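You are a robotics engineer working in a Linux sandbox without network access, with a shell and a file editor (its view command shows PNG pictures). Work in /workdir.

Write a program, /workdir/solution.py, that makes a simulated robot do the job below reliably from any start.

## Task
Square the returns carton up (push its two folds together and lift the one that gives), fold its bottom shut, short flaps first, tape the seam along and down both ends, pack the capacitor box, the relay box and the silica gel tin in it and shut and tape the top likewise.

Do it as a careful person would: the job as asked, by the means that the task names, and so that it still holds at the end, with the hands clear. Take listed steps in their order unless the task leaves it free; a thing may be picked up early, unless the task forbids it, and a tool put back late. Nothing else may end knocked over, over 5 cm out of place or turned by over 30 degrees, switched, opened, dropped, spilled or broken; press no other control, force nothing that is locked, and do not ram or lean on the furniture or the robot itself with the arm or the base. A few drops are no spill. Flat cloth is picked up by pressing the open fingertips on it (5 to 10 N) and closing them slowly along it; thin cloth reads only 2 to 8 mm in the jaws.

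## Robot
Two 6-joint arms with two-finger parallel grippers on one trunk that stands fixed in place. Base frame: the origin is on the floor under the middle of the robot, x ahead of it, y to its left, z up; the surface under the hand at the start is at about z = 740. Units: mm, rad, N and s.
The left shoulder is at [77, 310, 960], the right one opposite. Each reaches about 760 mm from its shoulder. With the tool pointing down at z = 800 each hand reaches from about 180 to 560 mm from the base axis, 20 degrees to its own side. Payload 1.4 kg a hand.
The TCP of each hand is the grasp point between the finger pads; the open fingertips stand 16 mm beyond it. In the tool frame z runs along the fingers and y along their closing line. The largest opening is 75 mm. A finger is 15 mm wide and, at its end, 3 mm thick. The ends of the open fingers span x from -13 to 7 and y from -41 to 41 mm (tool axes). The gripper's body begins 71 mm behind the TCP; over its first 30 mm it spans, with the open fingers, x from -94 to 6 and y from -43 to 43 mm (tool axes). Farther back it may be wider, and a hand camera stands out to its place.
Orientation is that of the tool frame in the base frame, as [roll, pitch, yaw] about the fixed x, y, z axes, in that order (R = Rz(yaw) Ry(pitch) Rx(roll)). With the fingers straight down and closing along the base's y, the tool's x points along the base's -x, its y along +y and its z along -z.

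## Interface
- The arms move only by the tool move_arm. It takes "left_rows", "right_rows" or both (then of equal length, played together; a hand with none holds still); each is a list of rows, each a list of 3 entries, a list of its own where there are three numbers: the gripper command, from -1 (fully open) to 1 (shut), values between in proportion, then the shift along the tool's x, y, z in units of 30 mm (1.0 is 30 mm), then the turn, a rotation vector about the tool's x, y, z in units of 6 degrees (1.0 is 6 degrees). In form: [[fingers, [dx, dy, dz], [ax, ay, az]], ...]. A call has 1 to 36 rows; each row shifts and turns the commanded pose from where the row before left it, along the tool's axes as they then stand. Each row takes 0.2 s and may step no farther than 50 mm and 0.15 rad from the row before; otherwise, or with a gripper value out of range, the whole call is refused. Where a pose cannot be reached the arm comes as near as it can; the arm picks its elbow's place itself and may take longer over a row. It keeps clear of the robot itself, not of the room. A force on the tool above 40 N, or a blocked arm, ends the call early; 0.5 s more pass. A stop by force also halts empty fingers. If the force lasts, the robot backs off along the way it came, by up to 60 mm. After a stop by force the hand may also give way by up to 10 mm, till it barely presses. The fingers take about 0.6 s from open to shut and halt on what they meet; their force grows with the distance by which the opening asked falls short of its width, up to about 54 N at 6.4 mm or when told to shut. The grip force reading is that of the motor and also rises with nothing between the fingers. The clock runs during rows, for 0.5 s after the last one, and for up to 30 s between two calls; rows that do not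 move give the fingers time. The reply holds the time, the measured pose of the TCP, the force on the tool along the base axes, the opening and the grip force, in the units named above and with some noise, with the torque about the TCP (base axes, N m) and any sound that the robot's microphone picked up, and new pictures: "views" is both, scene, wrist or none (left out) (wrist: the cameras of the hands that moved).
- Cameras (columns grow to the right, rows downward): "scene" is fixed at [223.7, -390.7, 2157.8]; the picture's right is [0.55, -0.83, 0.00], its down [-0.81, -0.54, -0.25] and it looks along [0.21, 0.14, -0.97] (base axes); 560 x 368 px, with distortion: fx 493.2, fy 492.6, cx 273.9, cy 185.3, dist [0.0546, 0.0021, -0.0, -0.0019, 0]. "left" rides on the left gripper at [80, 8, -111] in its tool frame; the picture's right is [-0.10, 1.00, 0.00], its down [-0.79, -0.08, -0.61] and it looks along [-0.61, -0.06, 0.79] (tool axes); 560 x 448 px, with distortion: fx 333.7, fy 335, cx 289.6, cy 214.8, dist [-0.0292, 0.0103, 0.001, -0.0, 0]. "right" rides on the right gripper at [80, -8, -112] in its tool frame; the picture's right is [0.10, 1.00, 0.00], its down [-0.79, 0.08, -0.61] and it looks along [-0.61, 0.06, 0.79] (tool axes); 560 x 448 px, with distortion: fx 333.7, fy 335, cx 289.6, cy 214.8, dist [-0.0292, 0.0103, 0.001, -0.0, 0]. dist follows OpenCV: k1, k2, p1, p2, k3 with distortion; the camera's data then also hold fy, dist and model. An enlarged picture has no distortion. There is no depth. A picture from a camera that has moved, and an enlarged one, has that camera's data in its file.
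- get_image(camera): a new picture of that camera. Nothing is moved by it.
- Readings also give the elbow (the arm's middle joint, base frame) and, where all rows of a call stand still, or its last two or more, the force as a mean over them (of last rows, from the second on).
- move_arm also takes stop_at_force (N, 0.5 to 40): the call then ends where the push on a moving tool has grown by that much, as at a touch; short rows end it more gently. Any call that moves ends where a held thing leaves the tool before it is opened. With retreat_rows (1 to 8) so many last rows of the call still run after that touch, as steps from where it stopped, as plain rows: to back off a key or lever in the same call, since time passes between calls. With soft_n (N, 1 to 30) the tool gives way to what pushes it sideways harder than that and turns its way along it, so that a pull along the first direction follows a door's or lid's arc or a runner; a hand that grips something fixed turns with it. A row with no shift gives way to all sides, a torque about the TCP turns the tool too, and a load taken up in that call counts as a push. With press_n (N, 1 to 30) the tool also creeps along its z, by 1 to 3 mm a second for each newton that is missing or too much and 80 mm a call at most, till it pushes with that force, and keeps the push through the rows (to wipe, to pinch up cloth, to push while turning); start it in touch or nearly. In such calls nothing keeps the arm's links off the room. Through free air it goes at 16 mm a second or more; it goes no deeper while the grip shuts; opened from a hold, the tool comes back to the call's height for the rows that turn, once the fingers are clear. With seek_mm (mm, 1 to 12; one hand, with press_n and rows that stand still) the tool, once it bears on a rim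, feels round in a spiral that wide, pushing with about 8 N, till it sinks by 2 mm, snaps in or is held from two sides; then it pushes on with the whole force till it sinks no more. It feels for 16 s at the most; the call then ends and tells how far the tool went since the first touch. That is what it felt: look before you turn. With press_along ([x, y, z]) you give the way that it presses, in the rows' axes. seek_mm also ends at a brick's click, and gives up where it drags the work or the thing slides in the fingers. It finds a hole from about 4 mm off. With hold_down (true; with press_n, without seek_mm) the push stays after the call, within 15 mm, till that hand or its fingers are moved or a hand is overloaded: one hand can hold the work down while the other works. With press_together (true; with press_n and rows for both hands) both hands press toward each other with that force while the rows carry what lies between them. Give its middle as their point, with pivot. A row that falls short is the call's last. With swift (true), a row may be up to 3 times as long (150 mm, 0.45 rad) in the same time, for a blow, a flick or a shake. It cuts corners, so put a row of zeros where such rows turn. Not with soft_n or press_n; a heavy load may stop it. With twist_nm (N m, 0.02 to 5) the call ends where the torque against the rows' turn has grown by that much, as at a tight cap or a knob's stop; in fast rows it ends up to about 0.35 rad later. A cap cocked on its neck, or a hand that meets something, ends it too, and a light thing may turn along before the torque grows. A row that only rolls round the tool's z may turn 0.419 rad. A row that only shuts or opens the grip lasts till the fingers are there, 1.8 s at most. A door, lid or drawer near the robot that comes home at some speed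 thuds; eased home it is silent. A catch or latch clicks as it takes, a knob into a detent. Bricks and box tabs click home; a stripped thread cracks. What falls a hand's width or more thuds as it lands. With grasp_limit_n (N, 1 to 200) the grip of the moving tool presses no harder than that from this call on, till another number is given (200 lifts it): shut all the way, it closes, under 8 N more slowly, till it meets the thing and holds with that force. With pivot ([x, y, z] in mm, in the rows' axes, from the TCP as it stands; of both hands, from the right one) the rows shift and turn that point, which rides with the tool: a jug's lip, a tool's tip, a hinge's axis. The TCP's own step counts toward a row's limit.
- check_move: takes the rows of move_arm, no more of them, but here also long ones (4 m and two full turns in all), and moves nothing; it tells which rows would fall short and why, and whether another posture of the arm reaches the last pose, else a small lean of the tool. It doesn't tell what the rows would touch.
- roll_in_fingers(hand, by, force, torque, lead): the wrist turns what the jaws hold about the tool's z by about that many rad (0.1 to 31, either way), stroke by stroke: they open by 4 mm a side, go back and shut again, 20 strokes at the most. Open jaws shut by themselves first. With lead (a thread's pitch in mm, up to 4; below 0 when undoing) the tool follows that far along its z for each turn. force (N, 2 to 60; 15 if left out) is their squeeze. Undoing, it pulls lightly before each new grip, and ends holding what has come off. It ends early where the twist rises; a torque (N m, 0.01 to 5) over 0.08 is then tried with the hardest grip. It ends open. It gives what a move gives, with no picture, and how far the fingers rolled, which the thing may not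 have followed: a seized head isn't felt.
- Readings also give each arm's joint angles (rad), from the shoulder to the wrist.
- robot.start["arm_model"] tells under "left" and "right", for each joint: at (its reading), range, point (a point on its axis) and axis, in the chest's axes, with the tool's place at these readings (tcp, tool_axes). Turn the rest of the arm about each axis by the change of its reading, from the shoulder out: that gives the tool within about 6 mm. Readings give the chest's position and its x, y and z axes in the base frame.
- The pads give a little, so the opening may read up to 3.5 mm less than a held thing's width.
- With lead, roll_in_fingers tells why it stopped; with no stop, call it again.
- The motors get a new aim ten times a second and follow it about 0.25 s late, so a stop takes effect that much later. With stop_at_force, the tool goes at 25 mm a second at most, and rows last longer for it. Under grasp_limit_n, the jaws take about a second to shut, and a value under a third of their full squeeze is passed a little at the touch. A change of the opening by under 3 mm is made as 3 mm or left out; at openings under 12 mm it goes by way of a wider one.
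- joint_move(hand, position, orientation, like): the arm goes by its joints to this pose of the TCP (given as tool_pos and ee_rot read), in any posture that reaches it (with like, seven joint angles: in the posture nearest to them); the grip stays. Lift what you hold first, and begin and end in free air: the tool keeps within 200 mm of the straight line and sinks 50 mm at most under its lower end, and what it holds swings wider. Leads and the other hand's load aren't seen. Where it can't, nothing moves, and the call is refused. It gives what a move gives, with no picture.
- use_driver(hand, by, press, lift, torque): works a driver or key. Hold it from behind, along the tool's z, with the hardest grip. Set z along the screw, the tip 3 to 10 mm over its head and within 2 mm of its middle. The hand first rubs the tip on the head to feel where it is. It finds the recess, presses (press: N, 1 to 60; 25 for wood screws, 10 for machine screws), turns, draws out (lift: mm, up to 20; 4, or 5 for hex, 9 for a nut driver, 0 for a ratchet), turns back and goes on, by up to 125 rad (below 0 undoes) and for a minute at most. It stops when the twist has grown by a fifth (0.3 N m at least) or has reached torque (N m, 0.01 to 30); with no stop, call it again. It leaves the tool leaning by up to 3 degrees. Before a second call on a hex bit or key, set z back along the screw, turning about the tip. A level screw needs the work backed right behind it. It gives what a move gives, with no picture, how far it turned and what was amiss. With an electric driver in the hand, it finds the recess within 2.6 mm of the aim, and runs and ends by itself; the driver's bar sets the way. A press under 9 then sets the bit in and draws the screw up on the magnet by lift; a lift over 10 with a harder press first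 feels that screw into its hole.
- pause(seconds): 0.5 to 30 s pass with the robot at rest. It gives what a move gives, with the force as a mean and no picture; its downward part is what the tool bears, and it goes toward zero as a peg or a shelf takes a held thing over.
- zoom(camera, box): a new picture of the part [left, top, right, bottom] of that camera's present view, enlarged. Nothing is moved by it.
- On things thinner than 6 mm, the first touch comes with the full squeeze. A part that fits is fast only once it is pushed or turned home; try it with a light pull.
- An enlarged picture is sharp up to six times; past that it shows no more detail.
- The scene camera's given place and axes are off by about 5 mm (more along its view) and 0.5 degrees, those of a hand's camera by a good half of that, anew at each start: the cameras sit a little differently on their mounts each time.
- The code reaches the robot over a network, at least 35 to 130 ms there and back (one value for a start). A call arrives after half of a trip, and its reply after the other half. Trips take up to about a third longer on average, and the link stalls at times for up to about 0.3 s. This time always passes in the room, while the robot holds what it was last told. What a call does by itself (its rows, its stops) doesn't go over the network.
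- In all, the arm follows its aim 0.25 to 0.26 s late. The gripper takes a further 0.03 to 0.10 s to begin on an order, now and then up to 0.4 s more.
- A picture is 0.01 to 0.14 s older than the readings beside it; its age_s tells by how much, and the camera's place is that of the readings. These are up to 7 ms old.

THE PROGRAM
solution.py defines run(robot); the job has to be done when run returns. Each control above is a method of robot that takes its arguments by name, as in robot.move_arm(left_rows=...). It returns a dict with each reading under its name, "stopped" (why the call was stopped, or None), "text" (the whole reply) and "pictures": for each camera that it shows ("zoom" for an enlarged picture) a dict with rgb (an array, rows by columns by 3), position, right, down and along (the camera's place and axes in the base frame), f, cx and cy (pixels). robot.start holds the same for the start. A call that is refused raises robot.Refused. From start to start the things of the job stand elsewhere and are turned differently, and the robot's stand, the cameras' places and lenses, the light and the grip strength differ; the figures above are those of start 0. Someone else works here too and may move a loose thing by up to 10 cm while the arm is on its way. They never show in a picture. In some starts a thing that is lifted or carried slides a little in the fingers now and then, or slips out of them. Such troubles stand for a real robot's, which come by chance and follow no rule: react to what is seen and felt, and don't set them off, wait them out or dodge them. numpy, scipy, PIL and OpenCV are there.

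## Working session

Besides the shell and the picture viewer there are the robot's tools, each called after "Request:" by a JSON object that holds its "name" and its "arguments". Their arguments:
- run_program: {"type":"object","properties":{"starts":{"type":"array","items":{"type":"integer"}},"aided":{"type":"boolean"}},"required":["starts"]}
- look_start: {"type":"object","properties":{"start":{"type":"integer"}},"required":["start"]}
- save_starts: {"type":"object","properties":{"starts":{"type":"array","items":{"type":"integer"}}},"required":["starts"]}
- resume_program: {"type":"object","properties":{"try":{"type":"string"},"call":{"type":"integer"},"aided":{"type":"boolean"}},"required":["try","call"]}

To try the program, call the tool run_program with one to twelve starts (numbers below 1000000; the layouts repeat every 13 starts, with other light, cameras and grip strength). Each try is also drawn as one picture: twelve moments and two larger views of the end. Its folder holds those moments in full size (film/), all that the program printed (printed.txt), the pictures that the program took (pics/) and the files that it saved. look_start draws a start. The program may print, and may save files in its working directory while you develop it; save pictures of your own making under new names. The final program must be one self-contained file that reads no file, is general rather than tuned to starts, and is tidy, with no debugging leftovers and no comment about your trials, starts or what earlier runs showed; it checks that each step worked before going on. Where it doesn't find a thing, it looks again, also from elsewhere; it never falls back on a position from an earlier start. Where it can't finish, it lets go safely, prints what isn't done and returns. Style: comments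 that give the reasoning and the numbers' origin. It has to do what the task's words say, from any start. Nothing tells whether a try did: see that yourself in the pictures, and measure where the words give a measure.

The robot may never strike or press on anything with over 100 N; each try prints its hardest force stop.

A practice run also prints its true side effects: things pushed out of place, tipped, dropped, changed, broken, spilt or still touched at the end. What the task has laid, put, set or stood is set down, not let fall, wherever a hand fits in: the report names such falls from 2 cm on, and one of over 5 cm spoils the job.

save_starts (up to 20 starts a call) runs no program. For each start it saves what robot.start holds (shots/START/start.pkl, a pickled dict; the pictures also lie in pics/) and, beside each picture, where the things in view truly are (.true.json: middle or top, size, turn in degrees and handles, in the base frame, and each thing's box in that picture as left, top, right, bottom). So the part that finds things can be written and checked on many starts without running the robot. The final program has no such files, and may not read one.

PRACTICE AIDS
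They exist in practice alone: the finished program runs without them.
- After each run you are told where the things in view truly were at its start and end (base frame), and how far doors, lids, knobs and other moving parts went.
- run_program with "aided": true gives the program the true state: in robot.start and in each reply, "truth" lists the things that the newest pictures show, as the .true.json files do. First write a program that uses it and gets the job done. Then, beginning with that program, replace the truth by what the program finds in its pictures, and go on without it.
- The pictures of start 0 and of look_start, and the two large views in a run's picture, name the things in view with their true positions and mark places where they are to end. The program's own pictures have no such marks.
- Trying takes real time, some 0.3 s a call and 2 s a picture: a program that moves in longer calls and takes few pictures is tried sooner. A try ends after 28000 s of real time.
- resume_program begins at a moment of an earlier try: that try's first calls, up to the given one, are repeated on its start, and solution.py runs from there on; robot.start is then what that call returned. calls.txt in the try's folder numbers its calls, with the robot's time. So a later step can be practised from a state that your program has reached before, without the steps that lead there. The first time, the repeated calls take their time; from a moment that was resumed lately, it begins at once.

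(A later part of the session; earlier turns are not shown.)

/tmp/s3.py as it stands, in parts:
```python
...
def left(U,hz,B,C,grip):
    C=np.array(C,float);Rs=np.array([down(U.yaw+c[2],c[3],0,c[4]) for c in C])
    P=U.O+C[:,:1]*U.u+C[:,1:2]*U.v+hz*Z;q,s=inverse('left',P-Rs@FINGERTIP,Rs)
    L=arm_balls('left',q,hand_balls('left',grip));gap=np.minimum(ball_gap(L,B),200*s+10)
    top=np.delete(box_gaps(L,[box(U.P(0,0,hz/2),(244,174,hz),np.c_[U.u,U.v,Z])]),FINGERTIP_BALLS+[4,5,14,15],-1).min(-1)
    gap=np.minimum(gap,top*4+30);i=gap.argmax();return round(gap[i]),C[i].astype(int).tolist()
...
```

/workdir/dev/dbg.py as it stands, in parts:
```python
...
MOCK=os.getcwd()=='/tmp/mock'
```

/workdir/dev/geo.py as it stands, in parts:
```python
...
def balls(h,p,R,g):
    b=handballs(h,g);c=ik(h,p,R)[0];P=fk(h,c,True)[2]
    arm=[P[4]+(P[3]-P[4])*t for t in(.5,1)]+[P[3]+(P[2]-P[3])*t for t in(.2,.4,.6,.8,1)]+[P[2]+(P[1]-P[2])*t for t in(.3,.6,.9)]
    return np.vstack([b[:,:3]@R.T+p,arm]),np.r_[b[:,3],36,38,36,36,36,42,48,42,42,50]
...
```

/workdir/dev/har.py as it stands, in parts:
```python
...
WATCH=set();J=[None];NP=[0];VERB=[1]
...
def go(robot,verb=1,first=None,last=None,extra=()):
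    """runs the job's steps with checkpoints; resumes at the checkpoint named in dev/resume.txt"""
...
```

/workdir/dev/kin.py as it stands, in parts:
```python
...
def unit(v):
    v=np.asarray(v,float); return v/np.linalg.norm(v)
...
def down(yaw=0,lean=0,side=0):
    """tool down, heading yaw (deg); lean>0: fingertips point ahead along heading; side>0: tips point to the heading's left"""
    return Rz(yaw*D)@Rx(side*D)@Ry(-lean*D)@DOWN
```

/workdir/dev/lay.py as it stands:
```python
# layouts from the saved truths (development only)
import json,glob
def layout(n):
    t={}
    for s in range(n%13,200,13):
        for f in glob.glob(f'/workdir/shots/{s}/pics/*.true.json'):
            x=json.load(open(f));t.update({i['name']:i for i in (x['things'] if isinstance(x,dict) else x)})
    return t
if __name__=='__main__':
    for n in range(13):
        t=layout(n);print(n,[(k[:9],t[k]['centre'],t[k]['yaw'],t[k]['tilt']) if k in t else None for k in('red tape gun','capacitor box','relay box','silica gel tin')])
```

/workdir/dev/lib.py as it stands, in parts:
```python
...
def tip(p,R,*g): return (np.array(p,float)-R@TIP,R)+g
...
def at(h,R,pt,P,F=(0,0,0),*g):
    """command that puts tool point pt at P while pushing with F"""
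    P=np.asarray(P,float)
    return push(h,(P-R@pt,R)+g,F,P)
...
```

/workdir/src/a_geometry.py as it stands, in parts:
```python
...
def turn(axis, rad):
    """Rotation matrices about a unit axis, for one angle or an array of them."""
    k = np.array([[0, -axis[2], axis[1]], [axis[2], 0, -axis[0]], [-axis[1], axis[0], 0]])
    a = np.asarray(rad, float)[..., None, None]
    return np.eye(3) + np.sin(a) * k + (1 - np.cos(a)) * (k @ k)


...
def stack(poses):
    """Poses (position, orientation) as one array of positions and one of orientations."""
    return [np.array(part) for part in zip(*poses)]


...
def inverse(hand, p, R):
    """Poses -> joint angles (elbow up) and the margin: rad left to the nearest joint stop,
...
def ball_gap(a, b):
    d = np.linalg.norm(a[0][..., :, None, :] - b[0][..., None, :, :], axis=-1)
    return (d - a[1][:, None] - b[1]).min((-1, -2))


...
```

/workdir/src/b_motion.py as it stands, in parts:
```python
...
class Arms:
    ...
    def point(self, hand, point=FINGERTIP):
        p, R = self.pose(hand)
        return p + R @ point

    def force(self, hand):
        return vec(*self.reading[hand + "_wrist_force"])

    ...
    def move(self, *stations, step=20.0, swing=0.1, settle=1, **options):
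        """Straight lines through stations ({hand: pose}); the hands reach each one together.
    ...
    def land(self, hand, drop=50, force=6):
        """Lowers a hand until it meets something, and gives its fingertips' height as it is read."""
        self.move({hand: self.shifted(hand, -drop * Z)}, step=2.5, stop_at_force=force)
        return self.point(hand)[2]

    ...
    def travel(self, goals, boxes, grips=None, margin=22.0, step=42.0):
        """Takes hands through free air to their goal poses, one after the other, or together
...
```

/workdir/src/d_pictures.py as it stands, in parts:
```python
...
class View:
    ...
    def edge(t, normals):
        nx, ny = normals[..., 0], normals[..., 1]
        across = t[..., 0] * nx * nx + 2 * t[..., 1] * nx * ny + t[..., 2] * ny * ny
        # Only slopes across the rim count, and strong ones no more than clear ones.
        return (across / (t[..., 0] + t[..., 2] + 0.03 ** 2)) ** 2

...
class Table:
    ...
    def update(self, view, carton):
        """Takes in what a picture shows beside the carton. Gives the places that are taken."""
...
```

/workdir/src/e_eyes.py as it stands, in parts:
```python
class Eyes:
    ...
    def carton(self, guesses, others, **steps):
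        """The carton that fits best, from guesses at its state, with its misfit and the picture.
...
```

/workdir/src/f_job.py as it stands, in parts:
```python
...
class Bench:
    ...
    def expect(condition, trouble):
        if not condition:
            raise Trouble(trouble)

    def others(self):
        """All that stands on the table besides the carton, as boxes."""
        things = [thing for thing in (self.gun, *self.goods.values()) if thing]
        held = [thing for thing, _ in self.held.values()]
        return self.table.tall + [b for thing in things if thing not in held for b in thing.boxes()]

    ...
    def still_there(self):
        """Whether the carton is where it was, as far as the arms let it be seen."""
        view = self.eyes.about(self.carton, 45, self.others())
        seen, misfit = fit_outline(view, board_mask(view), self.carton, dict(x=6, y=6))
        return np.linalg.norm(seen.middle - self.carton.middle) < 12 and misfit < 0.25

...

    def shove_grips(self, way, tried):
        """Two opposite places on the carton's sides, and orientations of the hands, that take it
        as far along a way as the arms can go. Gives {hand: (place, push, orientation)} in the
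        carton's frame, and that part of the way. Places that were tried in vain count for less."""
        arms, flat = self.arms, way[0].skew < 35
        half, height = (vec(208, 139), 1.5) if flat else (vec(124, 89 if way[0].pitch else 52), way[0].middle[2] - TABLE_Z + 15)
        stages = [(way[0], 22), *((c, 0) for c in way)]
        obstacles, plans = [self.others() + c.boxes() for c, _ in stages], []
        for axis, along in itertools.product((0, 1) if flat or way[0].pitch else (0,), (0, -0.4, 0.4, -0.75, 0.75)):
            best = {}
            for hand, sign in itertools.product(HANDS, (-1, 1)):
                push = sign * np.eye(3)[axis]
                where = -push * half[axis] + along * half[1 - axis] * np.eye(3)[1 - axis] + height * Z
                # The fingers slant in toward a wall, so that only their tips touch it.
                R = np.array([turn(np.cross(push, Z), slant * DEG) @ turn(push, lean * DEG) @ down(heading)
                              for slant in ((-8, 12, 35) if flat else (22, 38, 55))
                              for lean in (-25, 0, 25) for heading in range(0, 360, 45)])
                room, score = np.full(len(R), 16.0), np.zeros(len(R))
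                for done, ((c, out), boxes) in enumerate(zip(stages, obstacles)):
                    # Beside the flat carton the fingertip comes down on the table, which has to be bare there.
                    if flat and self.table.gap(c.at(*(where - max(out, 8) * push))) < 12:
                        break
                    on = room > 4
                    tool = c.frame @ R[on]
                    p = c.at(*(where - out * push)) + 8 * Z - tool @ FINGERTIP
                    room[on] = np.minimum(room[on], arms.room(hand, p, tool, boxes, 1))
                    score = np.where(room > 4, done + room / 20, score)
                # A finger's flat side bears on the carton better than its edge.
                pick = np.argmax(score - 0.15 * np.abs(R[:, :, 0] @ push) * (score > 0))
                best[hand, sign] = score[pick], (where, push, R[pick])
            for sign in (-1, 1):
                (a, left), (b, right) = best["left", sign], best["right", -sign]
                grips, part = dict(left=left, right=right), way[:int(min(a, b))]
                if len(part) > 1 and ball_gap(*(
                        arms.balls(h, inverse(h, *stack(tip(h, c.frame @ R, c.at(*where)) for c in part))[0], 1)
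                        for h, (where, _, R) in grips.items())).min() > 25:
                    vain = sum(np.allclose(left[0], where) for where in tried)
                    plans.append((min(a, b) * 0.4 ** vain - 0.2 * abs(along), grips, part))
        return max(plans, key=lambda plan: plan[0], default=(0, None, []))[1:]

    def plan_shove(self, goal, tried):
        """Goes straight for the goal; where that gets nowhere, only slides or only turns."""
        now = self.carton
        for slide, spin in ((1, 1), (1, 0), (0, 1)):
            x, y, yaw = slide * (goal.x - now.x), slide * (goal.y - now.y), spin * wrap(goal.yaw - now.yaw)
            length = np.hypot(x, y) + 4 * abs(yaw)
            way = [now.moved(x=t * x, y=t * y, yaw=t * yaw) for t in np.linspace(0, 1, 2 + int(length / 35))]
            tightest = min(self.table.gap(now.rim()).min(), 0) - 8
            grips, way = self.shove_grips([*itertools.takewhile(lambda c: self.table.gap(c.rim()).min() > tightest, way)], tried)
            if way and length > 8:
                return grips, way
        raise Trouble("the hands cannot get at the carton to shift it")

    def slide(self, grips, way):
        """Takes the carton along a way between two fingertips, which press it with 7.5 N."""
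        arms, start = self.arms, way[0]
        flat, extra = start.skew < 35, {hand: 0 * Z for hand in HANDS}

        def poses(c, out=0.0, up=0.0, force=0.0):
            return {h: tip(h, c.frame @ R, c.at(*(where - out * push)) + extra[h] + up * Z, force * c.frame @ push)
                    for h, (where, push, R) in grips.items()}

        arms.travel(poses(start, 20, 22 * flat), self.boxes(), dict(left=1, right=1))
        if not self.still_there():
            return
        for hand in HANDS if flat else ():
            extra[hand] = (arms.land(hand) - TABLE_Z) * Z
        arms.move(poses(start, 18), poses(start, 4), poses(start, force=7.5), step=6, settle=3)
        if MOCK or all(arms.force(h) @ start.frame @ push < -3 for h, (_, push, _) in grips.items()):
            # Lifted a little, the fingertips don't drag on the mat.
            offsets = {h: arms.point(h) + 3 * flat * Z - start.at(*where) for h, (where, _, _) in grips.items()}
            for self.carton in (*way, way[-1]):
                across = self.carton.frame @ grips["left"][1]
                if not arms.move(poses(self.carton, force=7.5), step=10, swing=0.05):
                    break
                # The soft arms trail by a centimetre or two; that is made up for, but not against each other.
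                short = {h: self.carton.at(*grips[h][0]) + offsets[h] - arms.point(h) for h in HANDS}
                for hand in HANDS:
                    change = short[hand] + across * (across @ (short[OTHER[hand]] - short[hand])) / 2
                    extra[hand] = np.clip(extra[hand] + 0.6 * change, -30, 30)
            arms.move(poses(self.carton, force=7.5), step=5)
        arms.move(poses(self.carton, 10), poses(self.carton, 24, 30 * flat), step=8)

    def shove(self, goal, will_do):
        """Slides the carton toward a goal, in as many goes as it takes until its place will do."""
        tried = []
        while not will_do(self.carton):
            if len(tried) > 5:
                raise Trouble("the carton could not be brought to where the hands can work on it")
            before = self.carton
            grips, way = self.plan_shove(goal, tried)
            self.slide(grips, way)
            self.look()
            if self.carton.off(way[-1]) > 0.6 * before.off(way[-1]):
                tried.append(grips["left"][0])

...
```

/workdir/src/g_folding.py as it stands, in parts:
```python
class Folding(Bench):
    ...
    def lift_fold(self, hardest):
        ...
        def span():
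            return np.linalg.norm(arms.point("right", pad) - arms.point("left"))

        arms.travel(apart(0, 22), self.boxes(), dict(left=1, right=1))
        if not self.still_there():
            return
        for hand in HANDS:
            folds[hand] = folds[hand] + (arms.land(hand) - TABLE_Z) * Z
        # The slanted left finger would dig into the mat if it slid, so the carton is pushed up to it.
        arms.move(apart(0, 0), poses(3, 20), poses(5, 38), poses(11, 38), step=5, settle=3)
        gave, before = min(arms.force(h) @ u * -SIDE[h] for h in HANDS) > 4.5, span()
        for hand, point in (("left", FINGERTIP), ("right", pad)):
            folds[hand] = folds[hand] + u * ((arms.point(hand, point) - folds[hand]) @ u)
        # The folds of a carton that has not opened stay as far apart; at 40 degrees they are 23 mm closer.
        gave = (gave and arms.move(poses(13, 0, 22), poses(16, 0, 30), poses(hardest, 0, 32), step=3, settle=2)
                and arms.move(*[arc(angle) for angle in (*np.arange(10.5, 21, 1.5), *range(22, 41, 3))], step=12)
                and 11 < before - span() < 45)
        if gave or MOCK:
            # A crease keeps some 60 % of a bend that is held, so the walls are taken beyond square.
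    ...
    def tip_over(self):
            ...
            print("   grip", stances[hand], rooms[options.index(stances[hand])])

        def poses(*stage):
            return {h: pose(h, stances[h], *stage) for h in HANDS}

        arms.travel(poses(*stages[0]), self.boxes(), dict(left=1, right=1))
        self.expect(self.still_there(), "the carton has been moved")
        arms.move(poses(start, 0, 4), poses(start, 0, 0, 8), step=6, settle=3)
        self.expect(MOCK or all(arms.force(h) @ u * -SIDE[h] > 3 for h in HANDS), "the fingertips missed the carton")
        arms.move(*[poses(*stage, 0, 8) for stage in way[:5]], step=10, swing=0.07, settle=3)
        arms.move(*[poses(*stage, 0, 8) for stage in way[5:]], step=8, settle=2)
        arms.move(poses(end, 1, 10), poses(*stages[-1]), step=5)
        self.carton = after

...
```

```bash
cd /workdir; export OMP_NUM_THREADS=1; python3 - <<'E'
import sys; sys.path.insert(0,'dev'); from sub import *
cut('f_job.py','    def shove_grips(','    def plan_shove(','''    def shove_grips(self, way, tried):
        """Two places on the carton, and orientations of the hands, that take it as far along a way
        as the arms can go: on top of the flat carton, else on two opposite walls. Gives {hand: (place,
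        push, orientation)} in the carton's frame, and that part of the way. Places that were
        tried in vain count for less."""
        arms, flat = self.arms, way[0].skew < 35
        half, height = (vec(130, 105), 10) if flat else (vec(124, 89 if way[0].pitch else 52), way[0].middle[2] - TABLE_Z + 15)
        stages = [(way[0], 22), *((c, 0) for c in way)]
        obstacles, plans = [self.others() + c.boxes() for c, _ in stages], []
        for axis, along in itertools.product((0, 1) if flat or way[0].pitch else (0,), (0, -0.4, 0.4, -0.75, 0.75)):
            best = {}
            for hand, sign in itertools.product(HANDS, (-1, 1)):
                inward = sign * np.eye(3)[axis]
                where = -inward * half[axis] + along * half[1 - axis] * np.eye(3)[1 - axis] + height * Z
                push = -Z if flat else inward
                # The fingers slant in toward a wall, so that only their tips touch it.
                R = np.array([turn(np.cross(inward, Z), slant * DEG) @ turn(inward, lean * DEG) @ down(heading)
                              for slant in ((0, -22, 22) if flat else (22, 38, 55))
                              for lean in (0, -25, 25) for heading in range(0, 360, 45)])
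                room, score = np.full(len(R), 16.0), np.zeros(len(R))
                for done, ((c, out), boxes) in enumerate(zip(stages, obstacles)):
                    on = room > 4
                    tool = c.frame @ R[on]
                    p = c.at(*(where - out * push)) + 8 * Z - tool @ FINGERTIP
                    room[on] = np.minimum(room[on], arms.room(hand, p, tool, boxes, 1))
                    score = np.where(room > 4, done + room / 20, score)
                # A finger's flat side bears on a wall better than its edge.
                pick = np.argmax(score - 0.15 * np.abs(R[:, :, 0] @ push) * (score > 0))
                best[hand, sign] = score[pick], (where, push, R[pick])
            for sign in (-1, 1):
                (a, left), (b, right) = best["left", sign], best["right", -sign]
                grips, part = dict(left=left, right=right), way[:int(min(a, b))]
                if len(part) > 1 and ball_gap(*(
                        arms.balls(h, inverse(h, *stack(tip(h, c.frame @ R, c.at(*where)) for c in part))[0], 1)
                        for h, (where, _, R) in grips.items())).min() > 25:
                    vain = sum(np.allclose(left[0], where) for where in tried)
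                    plans.append((min(a, b) * 0.4 ** vain - 0.2 * abs(along), grips, part))
        return max(plans, key=lambda plan: plan[0], default=(0, None, []))[1:]

''')
cut('f_job.py','    def slide(','    def shove(','''    def both_bear(self, pushes, least):
        """Whether both hands push in these directions, with so much between them. The joints'
        friction shifts a few newtons from one reading to the other."""
        forces = [-self.arms.force(hand) @ push for hand, push in pushes.items()]
        return MOCK or min(forces) > 1.5 and sum(forces) > least

    def slide(self, grips, way):
        """Takes the carton along a way with two fingertips, which press it with 7.5 N.
        They hold on the board better than the board does on the mat."""
        arms, start = self.arms, way[0]
        flat, extra = start.skew < 35, {hand: 0 * Z for hand in HANDS}

        def poses(c, out=0.0, force=0.0):
            return {h: tip(h, c.frame @ R, c.at(*(where - out * push)) + extra[h], force * c.frame @ push)
                    for h, (where, push, R) in grips.items()}

        arms.travel(poses(start, 22), self.boxes(), dict(left=1, right=1))
        if not self.still_there():
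            return
        for hand in HANDS if flat else ():
            extra[hand] = (arms.land(hand) - start.at(*grips[hand][0])[2]) * Z
        arms.move(poses(start, 0 if flat else 4), poses(start, force=7.5), step=6, settle=3)
        if self.both_bear({h: start.frame @ push for h, (_, push, _) in grips.items()}, 7):
            offsets = {h: arms.point(h) - start.at(*where) for h, (where, _, _) in grips.items()}
            for self.carton in (*way, way[-1]):
                across = self.carton.frame @ unit(grips["left"][0] - grips["right"][0])
                if not arms.move(poses(self.carton, force=7.5), step=10, swing=0.05):
                    break
                # The soft arms trail by a centimetre or two; that is made up for, but not against each other.
                short = {h: self.carton.at(*grips[h][0]) + offsets[h] - arms.point(h) for h in HANDS}
                for hand in HANDS:
                    change = short[hand] + across * (across @ (short[OTHER[hand]] - short[hand])) / 2
                    if flat:  # downward, a millimetre of the command makes about a newton
                        change[2] = arms.force(hand)[2] - 7.5
                    extra[hand] = np.clip(extra[hand] + 0.6 * change, -30, 30)
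            arms.move(poses(self.carton, force=7.5), step=5)
        # The fingertips leave from where they are, so as not to take the carton along.
        for hand, (where, push, _) in grips.items():
            extra[hand] = arms.point(hand) - self.carton.at(*where)
        arms.move(poses(self.carton, 8), poses(self.carton, 28), step=8)

''')
sub('g_folding.py','gave, before = min(arms.force(h) @ u * -SIDE[h] for h in HANDS) > 4.5, span()','gave, before = self.both_bear(dict(left=u, right=-u), 7.5), span()')
sub('g_folding.py','self.expect(MOCK or all(arms.force(h) @ u * -SIDE[h] > 3 for h in HANDS), "the fingertips missed the carton")','self.expect(self.both_bear(dict(left=u, right=-u), 7), "the fingertips missed the carton")')
E
cat > solution.py <<'E'
import sys; sys.path.insert(0,'/workdir/dev')
from har import *
def run(robot):
    WATCH.update(['lift_fold','stand_up','twist','fold_short_flaps','bend','tape','tip_over','put_good','take_good','put_gun'])
    go(robot)
E
python3 dev/mock.py 7 | tail -12; grep -a "shove" /tmp/mock/out.txt | cut -c1-200;  CK=/workdir/runs/063_start6/ck_flip.pkl python3 dev/mock.py 6 | tail -3; tail -3 /tmp/mock/out.txt
```

```text
WARN hits left -1 ball 15 row 2 of 3   after   slide:169 t=35 | l
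WARN hits left -6 ball 15 row 0 of 1   after   slide:169 t=36 | l
WARN hits left -8 ball 15 row 0 of 1   after   slide:169 t=37 | l
WARN hits left -5 ball 15 row 0 of 5   after   slide:178 t=38 | l
WARN reach left -0.01 [-35.6  59.   30.5  39.  -36.5  25.3]   after    grip (0, 85, 0, -
WARN reach left -0.01 [-35.6  59.   30.5  39.  -36.5  25.3]   after   take_flaps:102 t=1
WARN reach left -0.02 [-35.6  60.1  27.1  41.2 -36.5  25.3]   after   take_flaps:103 t=1
WARN hits right -3 ball 40 row 6 of 7   after   carry_gun:42 t=234
WARN hits right -3 ball 40 row 0 of 1   after   put_gun:24 t=236 |
WARN hits right -3 ball 40 row 6 of 7   after   roll_tape:155 t=33
WARN hits right -3 ball 40 row 0 of 1   after   put_gun:24 t=343 |
mock end GAVE UP pack the capacitor box
  shove C(340,-300,y-8,p0,s2) -> C(340,-300,y-8,p0,s2) [(array([-130.,    0.,   10.]), array([ 0.3,  0.4, -0.8])), (array([130.,   0.,  10.]), array([ 0.,  0., -1.]))]
  shove C(455,-185,y39,p90,s90) -> C(455,-185,y39,p90,s90) [(array([-124.,  -36.,  151.]), array([ 0.8,  0. , -0.6])), (array([124., -36., 151.]), array([-0.3,  0.4, -0.8]))]
  shove C(455,-185,y11,p-90,s90) -> C(455,-185,y11,p-90,s90) [(array([-124.,  -67.,  151.]), array([ 0.8,  0. , -0.6])), (array([124., -67., 151.]), array([-0.3,  0.4, -0.8]))]
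WARN hits right -3 ball 40 row 6 of 7   after   carry_gun:42 t=114
WARN hits right -3 ball 40 row 0 of 1   after   put_gun:24 t=1146 
mock end DONE
  back_off:29 STOP t=1151 | r [ 450 -484  823] e=[0 0 0] F=[0 0 0] w=60.0
DONE
END t=1151
```

Request:
{"name": "run_program", "arguments": {"starts": [39,40,41,42,43,44,46,47,48,49,50,51], "aided": true}}

```text
start 39: the program ran to its end; ended at 448 s after 218 calls; force stops 0; side effects: none; picture: runs/071_start39/film.png
truly, at the start (base frame, mm): returns carton middle [520.0, -148.0, 742.0], turned -115.0 degrees; capacitor box middle [608.0, 157.0, 769.0], turned 88.0 degrees; returns carton inside top [480.0, -129.0, 828.0], turned -115.0 degrees; relay box middle [476.0, 171.0, 766.0], turned -70.0 degrees; silica gel tin middle [333.0, 102.0, 767.0], turned -41.0 degrees; returns carton back bottom flap middle [364.0, -262.0, 752.0], turned to 0.0 degrees (shut 90.0, open 0.0); returns carton front bottom flap middle [435.0, -108.0, 742.0], turned to 0.0 degrees (shut 90.0, open 0.0); returns carton left bottom flap middle [453.0, -78.0, 749.0], turned to 0.0 degrees (shut 90.0, open 0.0); returns carton back wall middle [449.0, -302.0, 752.0], turned to 178.0 degrees (shut 90.0, open 0.0); returns carton left wall middle [535.0, -116.0, 749.0], turned to 2.0 degrees (shut 90.0, open 0.0); returns carton back top flap middle [534.0, -341.0, 752.0], turned to 0.0 degrees (shut 90.0, open 0.0); returns carton front top flap middle [605.0, -187.0, 742.0], turned to 0.0 degrees (shut 90.0, open 0.0); returns carton left top flap middle [617.0, -154.0, 749.0], turned to 0.0 degrees (shut 90.0, open 0.0); returns board middle [474.0, 170.0, 744.0], turned -70.0 degrees
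truly, at the end (base frame, mm): returns carton middle [377.0, -298.0, 876.0], turned -49.0 degrees; capacitor box middle [608.0, 157.0, 769.0], turned 88.0 degrees; returns carton inside top [442.0, -241.0, 921.0], turned -49.0 degrees; relay box middle [476.0, 171.0, 766.0], turned -70.0 degrees; silica gel tin middle [333.0, 102.0, 767.0], turned -41.0 degrees; red tape gun middle [429.0, -535.0, 769.0], turned 47.0 degrees; returns carton front bottom flap middle [401.0, -277.0, 957.0], turned to 47.1 degrees (shut 90.0, open 0.0); returns carton right wall middle [525.0, -334.0, 876.0], turned to 87.7 degrees (shut 90.0, open 0.0); returns carton right bottom flap middle [497.0, -301.0, 924.0], turned to 88.8 degrees (shut 90.0, open 0.0); returns carton front top flap middle [377.0, -298.0, 783.0], turned to 0.5 degrees (shut 90.0, open 0.0); returns board middle [474.0, 170.0, 744.0], turned -70.0 degrees; returns carton back bottom flap middle [488.0, -208.0, 958.0], turned to 45.1 degrees (shut 90.0, open 0.0); returns carton left bottom flap middle [391.0, -185.0, 924.0], turned to 88.8 degrees (shut 90.0, open 0.0); returns carton back wall middle [511.0, -188.0, 876.0], turned to 92.3 degrees (shut 90.0, open 0.0); returns carton left wall middle [363.0, -152.0, 876.0], turned to 87.7 degrees (shut 90.0, open 0.0); returns carton left top flap middle [364.0, -152.0, 787.0], turned to 0.1 degrees (shut 90.0, open 0.0)
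truly, parts that move: returns carton back bottom flap turns from 90 (shut) to 0 (open) degrees: 0 at the start, -11.1 to 81.1 on the way, 45.1 at the end; returns carton front bottom flap turns from 90 (shut) to 0 (open) degrees: 0 at the start, -8.8 to 81.2 on the way, 47.1 at the end; returns carton left bottom flap turns from 90 (shut) to 0 (open) degrees: 0 at the start, -1.3 to 125.2 on the way, 88.8 at the end; returns carton back wall turns from 90 (shut) to 0 (open) degrees: 178 at the start, 55.3 to 178 on the way, 92.3 at the end; returns carton left wall turns from 90 (shut) to 0 (open) degrees: 2 at the start, 2 to 124.7 on the way, 87.7 at the end; returns carton back top flap turns from 90 (shut) to 0 (open) degrees: 0 at the start, -0.7 to 2.3 on the way, 1 at the end; returns carton front top flap turns from 90 (shut) to 0 (open) degrees: 0 at the start, -1.8 to 5.3 on the way, 0.5 at the end; returns carton left top flap turns from 90 (shut) to 0 (open) degrees: 0 at the start, 0 to 2.6 on the way, 0.1 at the end

start 40: the program ran to its end; ended at 306 s after 145 calls; force stops 0; side effects: none; picture: runs/071_start40/film.png
truly, at the start (base frame, mm): returns carton middle [414.0, -127.0, 742.0], turned -115.0 degrees; capacitor box middle [470.0, 149.0, 769.0], turned 34.0 degrees; returns carton inside top [374.0, -108.0, 828.0], turned -115.0 degrees; relay box middle [350.0, 190.0, 766.0], turned -103.0 degrees; silica gel tin middle [309.0, 97.0, 768.0], turned 163.0 degrees; returns carton back wall middle [341.0, -281.0, 752.0], turned to 178.0 degrees (shut 90.0, open 0.0); returns board middle [348.0, 191.0, 744.0], turned -103.0 degrees; returns carton back bottom flap middle [257.0, -240.0, 752.0], turned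 to 0.0 degrees (shut 90.0, open 0.0); returns carton front bottom flap middle [330.0, -87.0, 742.0], turned to 0.0 degrees (shut 90.0, open 0.0); returns carton left wall middle [429.0, -95.0, 749.0], turned to 2.0 degrees (shut 90.0, open 0.0); returns carton left bottom flap middle [348.0, -57.0, 749.0], turned to 0.0 degrees (shut 90.0, open 0.0); returns carton back top flap middle [426.0, -321.0, 752.0], turned to 0.0 degrees (shut 90.0, open 0.0); returns carton front top flap middle [499.0, -168.0, 742.0], turned to 0.0 degrees (shut 90.0, open 0.0); returns carton left top flap middle [511.0, -134.0, 749.0], turned to 0.0 degrees (shut 90.0, open 0.0); red tape gun middle [379.0, -546.0, 769.0], turned -14.0 degrees
truly, at the end (base frame, mm): returns carton middle [370.0, -189.0, 876.0], turned -101.0 degrees; capacitor box middle [470.0, 149.0, 769.0], turned 34.0 degrees; returns carton inside top [455.0, -206.0, 921.0], turned -101.0 degrees; relay box middle [350.0, 190.0, 766.0], turned -103.0 degrees; silica gel tin middle [309.0, 97.0, 768.0], turned 163.0 degrees; returns carton right bottom flap middle [425.0, -343.0, 966.0], turned to -1.1 degrees (shut 90.0, open 0.0); returns carton right wall middle [425.0, -343.0, 876.0], turned to 77.4 degrees (shut 90.0, open 0.0); returns carton left bottom flap middle [474.0, -102.0, 966.0], turned to -2.3 degrees (shut 90.0, open 0.0); red tape gun middle [379.0, -546.0, 769.0], turned -14.0 degrees; returns carton right top flap middle [425.0, -343.0, 787.0], turned to -0.0 degrees (shut 90.0, open 0.0); returns carton left wall middle [473.0, -104.0, 876.0], turned to 77.4 degrees (shut 90.0, open 0.0); returns carton back bottom flap middle [528.0, -258.0, 970.0], turned to 0.9 degrees (shut 90.0,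 open 0.0); returns carton back wall middle [529.0, -258.0, 876.0], turned to 102.6 degrees (shut 90.0, open 0.0); returns carton front bottom flap middle [369.0, -189.0, 970.0], turned to -0.8 degrees (shut 90.0, open 0.0); returns carton back top flap middle [528.0, -258.0, 783.0], turned to 0.4 degrees (shut 90.0, open 0.0); returns carton left top flap middle [474.0, -103.0, 787.0], turned to -0.7 degrees (shut 90.0, open 0.0)
truly, parts that move: returns carton back wall turns from 90 (shut) to 0 (open) degrees: 178 at the start, 58.8 to 178 on the way, 102.6 at the end; returns carton back bottom flap turns from 90 (shut) to 0 (open) degrees: 0 at the start, -9.2 to 16.5 on the way, 0.9 at the end; returns carton front bottom flap turns from 90 (shut) to 0 (open) degrees: 0 at the start, -9.3 to 1 on the way, -0.8 at the end; returns carton left wall turns from 90 (shut) to 0 (open) degrees: 2 at the start, 2 to 121.2 on the way, 77.4 at the end; returns carton left bottom flap turns from 90 (shut) to 0 (open) degrees: 0 at the start, -2.3 to 0.6 on the way, -2.3 at the end; returns carton back top flap turns from 90 (shut) to 0 (open) degrees: 0 at the start, -0.1 to 0.5 on the way, 0.4 at the end; returns carton front top flap turns from 90 (shut) to 0 (open) degrees: 0 at the start, 0 to 6.6 on the way, 0.3 at the end; returns carton left top flap turns from 90 (shut) to 0 (open) degrees: 0 at the start, -0.7 to 3.6 on the way, -0.7 at the end

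start 41: the program ran to its end; ended at 187 s after 89 calls; force stops 0; side effects: none; picture: runs/071_start41/film.png
truly, at the start (base frame, mm): returns carton middle [487.0, -145.0, 742.0], turned -102.0 degrees; capacitor box middle [422.0, 82.0, 767.0], turned -87.0 degrees; returns carton inside top [443.0, -137.0, 828.0], turned -102.0 degrees; relay box middle [549.0, 168.0, 766.0], turned -68.0 degrees; silica gel tin middle [411.0, 208.0, 770.0], turned -26.0 degrees; returns carton front bottom flap middle [395.0, -127.0, 742.0], turned to 0.0 degrees (shut 90.0, open 0.0); returns carton left bottom flap middle [406.0, -93.0, 749.0], turned to 0.0 degrees (shut 90.0, open 0.0); returns carton back bottom flap middle [361.0, -293.0, 752.0], turned to 0.0 degrees (shut 90.0, open 0.0); returns carton left wall middle [494.0, -111.0, 749.0], turned to 2.0 degrees (shut 90.0, open 0.0); returns carton back wall middle [453.0, -312.0, 752.0], turned to 178.0 degrees (shut 90.0, open 0.0); returns carton left top flap middle [582.0, -129.0, 749.0], turned to 0.0 degrees (shut 90.0, open 0.0); returns carton front top flap middle [579.0, -164.0, 742.0], turned to 0.0 degrees (shut 90.0, open 0.0); returns carton back top flap middle [545.0, -331.0, 752.0], turned to 0.0 degrees (shut 90.0, open 0.0); returns board middle [547.0, 168.0, 744.0], turned -68.0 degrees
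truly, at the end (base frame, mm): returns carton middle [374.0, -246.0, 742.0], turned -98.0 degrees; capacitor box middle [422.0, 82.0, 767.0], turned -87.0 degrees; returns carton inside top [330.0, -239.0, 828.0], turned -98.0 degrees; relay box middle [549.0, 168.0, 766.0], turned -68.0 degrees; silica gel tin middle [411.0, 208.0, 770.0], turned -26.0 degrees; returns carton back bottom flap middle [270.0, -312.0, 895.0], turned to -0.0 degrees (shut 90.0, open 0.0); returns carton left bottom flap middle [296.0, -153.0, 819.0], turned to -0.0 degrees (shut 90.0, open 0.0); returns carton front bottom flap middle [281.0, -233.0, 742.0], turned to 0.0 degrees (shut 90.0, open 0.0); returns carton back wall middle [363.0, -325.0, 895.0], turned to 118.3 degrees (shut 90.0, open 0.0); returns carton right bottom flap middle [262.0, -393.0, 818.0], turned to -0.0 degrees (shut 90.0, open 0.0); returns carton left wall middle [385.0, -165.0, 819.0], turned to 61.7 degrees (shut 90.0, open 0.0); returns carton right wall middle [351.0, -406.0, 818.0], turned to 61.7 degrees (shut 90.0, open 0.0); returns carton back top flap middle [456.0, -338.0, 896.0], turned to -0.8 degrees (shut 90.0, open 0.0); returns carton left top flap middle [474.0, -178.0, 819.0], turned to 1.3 degrees (shut 90.0, open 0.0); returns carton front top flap middle [467.0, -259.0, 742.0], turned to 0.0 degrees (shut 90.0, open 0.0); returns carton right top flap middle [440.0, -418.0, 818.0], turned to -0.0 degrees (shut 90.0, open 0.0)
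truly, parts that move: returns carton front bottom flap turns from 90 (shut) to 0 (open) degrees: 0 at the start, 0 to 0.1 on the way, 0 at the end; returns carton left bottom flap turns from 90 (shut) to 0 (open) degrees: 0 at the start, 0 to 0 on the way, -0 at the end; returns carton back bottom flap turns from 90 (shut) to 0 (open) degrees: 0 at the start, 0 to 0 on the way, -0 at the end; returns carton left wall turns from 90 (shut) to 0 (open) degrees: 2 at the start, 2 to 119.2 on the way, 61.7 at the end; returns carton back wall turns from 90 (shut) to 0 (open) degrees: 178 at the start, 60.8 to 178 on the way, 118.3 at the end; returns carton left top flap turns from 90 (shut) to 0 (open) degrees: 0 at the start, 0 to 5.3 on the way, 1.3 at the end; returns carton front top flap turns from 90 (shut) to 0 (open) degrees: 0 at the start, 0 to 0 on the way, 0 at the end; returns carton back top flap turns from 90 (shut) to 0 (open) degrees: 0 at the start, -0.8 to 0 on the way, -0.8 at the end

start 42: the program ran to its end; ended at 240 s after 118 calls; force stops 0; side effects: w carton left bottom is still touched; picture: runs/071_start42/film.png
truly, at the start (base frame, mm): returns carton middle [476.0, -154.0, 742.0], turned -54.0 degrees; capacitor box middle [585.0, 170.0, 769.0], turned 16.0 degrees; returns carton inside top [440.0, -180.0, 828.0], turned -54.0 degrees; relay box middle [505.0, 101.0, 766.0], turned -76.0 degrees; silica gel tin middle [374.0, 95.0, 771.0], turned 38.0 degrees; returns carton left bottom flap middle [383.0, -178.0, 749.0], turned to 0.0 degrees (shut 90.0, open 0.0); returns carton front bottom flap middle [400.0, -209.0, 742.0], turned to 0.0 degrees (shut 90.0, open 0.0); returns carton left wall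 middle [456.0, -126.0, 749.0], turned to 2.0 degrees (shut 90.0, open 0.0); returns carton back bottom flap middle [500.0, -347.0, 752.0], turned to 0.0 degrees (shut 90.0, open 0.0); returns carton left top flap middle [529.0, -73.0, 749.0], turned to 0.0 degrees (shut 90.0, open 0.0); returns carton back wall middle [576.0, -292.0, 752.0], turned to 178.0 degrees (shut 90.0, open 0.0); returns carton front top flap middle [552.0, -99.0, 742.0], turned to 0.0 degrees (shut 90.0, open 0.0); returns carton back top flap middle [652.0, -237.0, 752.0], turned to 0.0 degrees (shut 90.0, open 0.0); returns board middle [503.0, 101.0, 744.0], turned -76.0 degrees
truly, at the end (base frame, mm): returns carton middle [360.0, -169.0, 876.0], turned -83.0 degrees; capacitor box middle [585.0, 170.0, 769.0], turned 16.0 degrees; returns carton inside top [447.0, -159.0, 921.0], turned -83.0 degrees; relay box middle [505.0, 101.0, 766.0], turned -76.0 degrees; silica gel tin middle [374.0, 95.0, 771.0], turned 38.0 degrees; returns carton front bottom flap middle [361.0, -169.0, 970.0], turned to 0.2 degrees (shut 90.0, open 0.0); returns carton left bottom flap middle [429.0, -73.0, 966.0], turned to 2.5 degrees (shut 90.0, open 0.0); returns carton right bottom flap middle [458.0, -314.0, 966.0], turned to -1.2 degrees (shut 90.0, open 0.0); returns carton back bottom flap middle [522.0, -216.0, 970.0], turned to 7.4 degrees (shut 90.0, open 0.0); returns carton left wall middle [430.0, -71.0, 876.0], turned to 67.1 degrees (shut 90.0, open 0.0); returns carton back wall middle [528.0, -215.0, 876.0], turned to 112.9 degrees (shut 90.0, open 0.0); returns carton right wall middle [458.0, -313.0, 876.0], turned to 67.1 degrees (shut 90.0, open 0.0); returns carton left top flap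 middle [430.0, -70.0, 787.0], turned to -1.1 degrees (shut 90.0, open 0.0); returns carton front top flap middle [361.0, -169.0, 783.0], turned to 1.1 degrees (shut 90.0, open 0.0); returns carton back top flap middle [527.0, -215.0, 783.0], turned to 0.3 degrees (shut 90.0, open 0.0); returns carton right top flap middle [458.0, -313.0, 787.0], turned to 0.4 degrees (shut 90.0, open 0.0)
truly, parts that move: returns carton left bottom flap turns from 90 (shut) to 0 (open) degrees: 0 at the start, 0 to 2.5 on the way, 2.5 at the end; returns carton front bottom flap turns from 90 (shut) to 0 (open) degrees: 0 at the start, 0 to 0.2 on the way, 0.2 at the end; returns carton left wall turns from 90 (shut) to 0 (open) degrees: 2 at the start, 2 to 122.7 on the way, 67.1 at the end; returns carton back bottom flap turns from 90 (shut) to 0 (open) degrees: 0 at the start, -10.6 to 21.9 on the way, 7.4 at the end; returns carton left top flap turns from 90 (shut) to 0 (open) degrees: 0 at the start, -3.6 to 0 on the way, -1.1 at the end; returns carton back wall turns from 90 (shut) to 0 (open) degrees: 178 at the start, 57.3 to 178 on the way, 112.9 at the end; returns carton front top flap turns from 90 (shut) to 0 (open) degrees: 0 at the start, 0 to 14.9 on the way, 1.1 at the end; returns carton back top flap turns from 90 (shut) to 0 (open) degrees: 0 at the start, 0 to 0.3 on the way, 0.3 at the end

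start 43: the program ran to its end; ended at 160 s after 90 calls; force stops 0; side effects: none; picture: runs/071_start43/film.png
truly, at the start (base frame, mm): capacitor box middle [499.0, -38.0, 769.0], turned -115.0 degrees; returns carton inside top [385.0, -268.0, 828.0], turned -98.0 degrees; relay box middle [448.0, 64.0, 766.0], turned -110.0 degrees; silica gel tin middle [293.0, 137.0, 763.0], turned 147.0 degrees; returns carton front bottom flap middle [336.0, -261.0, 742.0], turned to 0.0 degrees (shut 90.0, open 0.0); returns carton back bottom flap middle [312.0, -429.0, 752.0], turned to 0.0 degrees (shut 90.0, open 0.0); returns carton left bottom flap middle [345.0, -227.0, 749.0], turned to 0.0 degrees (shut 90.0, open 0.0); returns carton back wall middle [405.0, -442.0, 752.0], turned to 178.0 degrees (shut 90.0, open 0.0); returns carton left wall middle [434.0, -239.0, 749.0], turned to 2.0 degrees (shut 90.0, open 0.0); returns carton front top flap middle [522.0, -288.0, 742.0], turned to 0.0 degrees (shut 90.0, open 0.0); returns carton left top flap middle [523.0, -252.0, 749.0], turned to 0.0 degrees (shut 90.0, open 0.0); returns carton back top flap middle [498.0, -456.0, 752.0], turned to 0.0 degrees (shut 90.0, open 0.0); returns board middle [446.0, 65.0, 744.0], turned -110.0 degrees
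truly, at the end (base frame, mm): returns carton middle [345.0, -230.0, 876.0], turned -86.0 degrees; capacitor box middle [499.0, -38.0, 769.0], turned -115.0 degrees; returns carton inside top [432.0, -224.0, 921.0], turned -86.0 degrees; relay box middle [448.0, 64.0, 766.0], turned -110.0 degrees; silica gel tin middle [293.0, 137.0, 763.0], turned 147.0 degrees; red tape gun middle [442.0, -699.0, 769.0], turned 9.0 degrees; returns carton right bottom flap middle [439.0, -366.0, 966.0], turned to -1.4 degrees (shut 90.0, open 0.0); returns carton right wall middle [439.0, -365.0, 876.0], turned to 76.5 degrees (shut 90.0, open 0.0); returns board middle [446.0, 65.0, 744.0], turned -110.0 degrees; returns carton right top flap middle [439.0, -365.0, 787.0], turned to -0.0 degrees (shut 90.0, open 0.0); returns carton left bottom flap middle [423.0, -122.0, 966.0], turned to 0.0 degrees (shut 90.0, open 0.0); returns carton left wall middle [423.0, -122.0, 876.0], turned to 76.5 degrees (shut 90.0, open 0.0); returns carton back bottom flap middle [514.0, -258.0, 970.0], turned to 3.9 degrees (shut 90.0, open 0.0); returns carton left top flap middle [423.0, -122.0, 787.0], turned to 0.0 degrees (shut 90.0, open 0.0); returns carton back wall middle [517.0, -257.0, 876.0], turned to 103.5 degrees (shut 90.0, open 0.0); returns carton front bottom flap middle [346.0, -229.0, 970.0], turned to 0.5 degrees (shut 90.0, open 0.0)
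truly, parts that move: returns carton front bottom flap turns from 90 (shut) to 0 (open) degrees: 0 at the start, 0 to 0.5 on the way, 0.5 at the end; returns carton back bottom flap turns from 90 (shut) to 0 (open) degrees: 0 at the start, -9.6 to 18.4 on the way, 3.9 at the end; returns carton left bottom flap turns from 90 (shut) to 0 (open) degrees: 0 at the start, 0 to 0 on the way, 0 at the end; returns carton back wall turns from 90 (shut) to 0 (open) degrees: 178 at the start, 49.4 to 178 on the way, 103.5 at the end; returns carton left wall turns from 90 (shut) to 0 (open) degrees: 2 at the start, 2 to 130.6 on the way, 76.5 at the end; returns carton front top flap turns from 90 (shut) to 0 (open) degrees: 0 at the start, 0 to 6.4 on the way, 1.2 at the end; returns carton left top flap turns from 90 (shut) to 0 (open) degrees: 0 at the start, 0 to 0 on the way, 0 at the end; returns carton back top flap turns from 90 (shut) to 0 (open) degrees: 0 at the start, -0.1 to 0 on the way, -0.1 at the end

start 44: the program ran to its end; ended at 810 s after 392 calls; force stops 0; side effects: none; picture: runs/071_start44/film.png
truly, at the start (base frame, mm): returns carton middle [468.0, -130.0, 742.0], turned -85.0 degrees; capacitor box middle [630.0, 83.0, 769.0], turned -83.0 degrees; returns carton inside top [424.0, -133.0, 828.0], turned -85.0 degrees; relay box middle [538.0, 147.0, 766.0], turned -92.0 degrees; silica gel tin middle [425.0, 216.0, 771.0], turned 142.0 degrees; returns carton left bottom flap middle [376.0, -102.0, 749.0], turned to 0.0 degrees (shut 90.0, open 0.0); returns carton front bottom flap middle [375.0, -137.0, 742.0], turned to 0.0 degrees (shut 90.0, open 0.0); returns carton left wall middle [466.0, -95.0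, 749.0], turned to 2.0 degrees (shut 90.0, open 0.0); returns carton back bottom flap middle [389.0, -306.0, 752.0], turned to 0.0 degrees (shut 90.0, open 0.0); returns carton back wall middle [482.0, -299.0, 752.0], turned to 178.0 degrees (shut 90.0, open 0.0); returns carton left top flap middle [555.0, -87.0, 749.0], turned to 0.0 degrees (shut 90.0, open 0.0); returns carton front top flap middle [562.0, -122.0, 742.0], turned to 0.0 degrees (shut 90.0, open 0.0); returns carton back top flap middle [576.0, -291.0, 752.0], turned to 0.0 degrees (shut 90.0, open 0.0); returns board middle [536.0, 147.0, 744.0], turned -92.0 degrees
truly, at the end (base frame, mm): returns carton middle [443.0, -170.0, 876.0], turned -43.0 degrees; capacitor box middle [630.0, 83.0, 769.0], turned -83.0 degrees; returns carton inside top [502.0, -106.0, 921.0], turned -43.0 degrees; relay box middle [538.0, 147.0, 766.0], turned -92.0 degrees; silica gel tin middle [425.0, 216.0, 771.0], turned 142.0 degrees; red tape gun middle [472.0, -522.0, 769.0], turned 52.0 degrees; returns carton front bottom flap middle [473.0, -138.0, 927.0], turned to 90.1 degrees (shut 90.0, open 0.0); returns carton right bottom flap middle [561.0, -161.0, 923.0], turned to 89.8 degrees (shut 90.0, open 0.0); returns carton right wall middle [592.0, -191.0, 876.0], turned to 88.8 degrees (shut 90.0, open 0.0); returns carton front top flap middle [442.0, -171.0, 783.0], turned to -1.3 degrees (shut 90.0, open 0.0); returns carton left bottom flap middle [446.0, -54.0, 923.0], turned to 89.8 degrees (shut 90.0, open 0.0); returns carton back bottom flap middle [535.0, -77.0, 928.0], turned to 87.9 degrees (shut 90.0, open 0.0); returns carton right top flap middle [591.0, -190.0, 786.0], turned to 1.3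 degrees (shut 90.0, open 0.0); returns board middle [536.0, 147.0, 744.0], turned -92.0 degrees; returns carton left wall middle [415.0, -24.0, 876.0], turned to 88.8 degrees (shut 90.0, open 0.0); returns carton back wall middle [564.0, -45.0, 876.0], turned to 91.2 degrees (shut 90.0, open 0.0)
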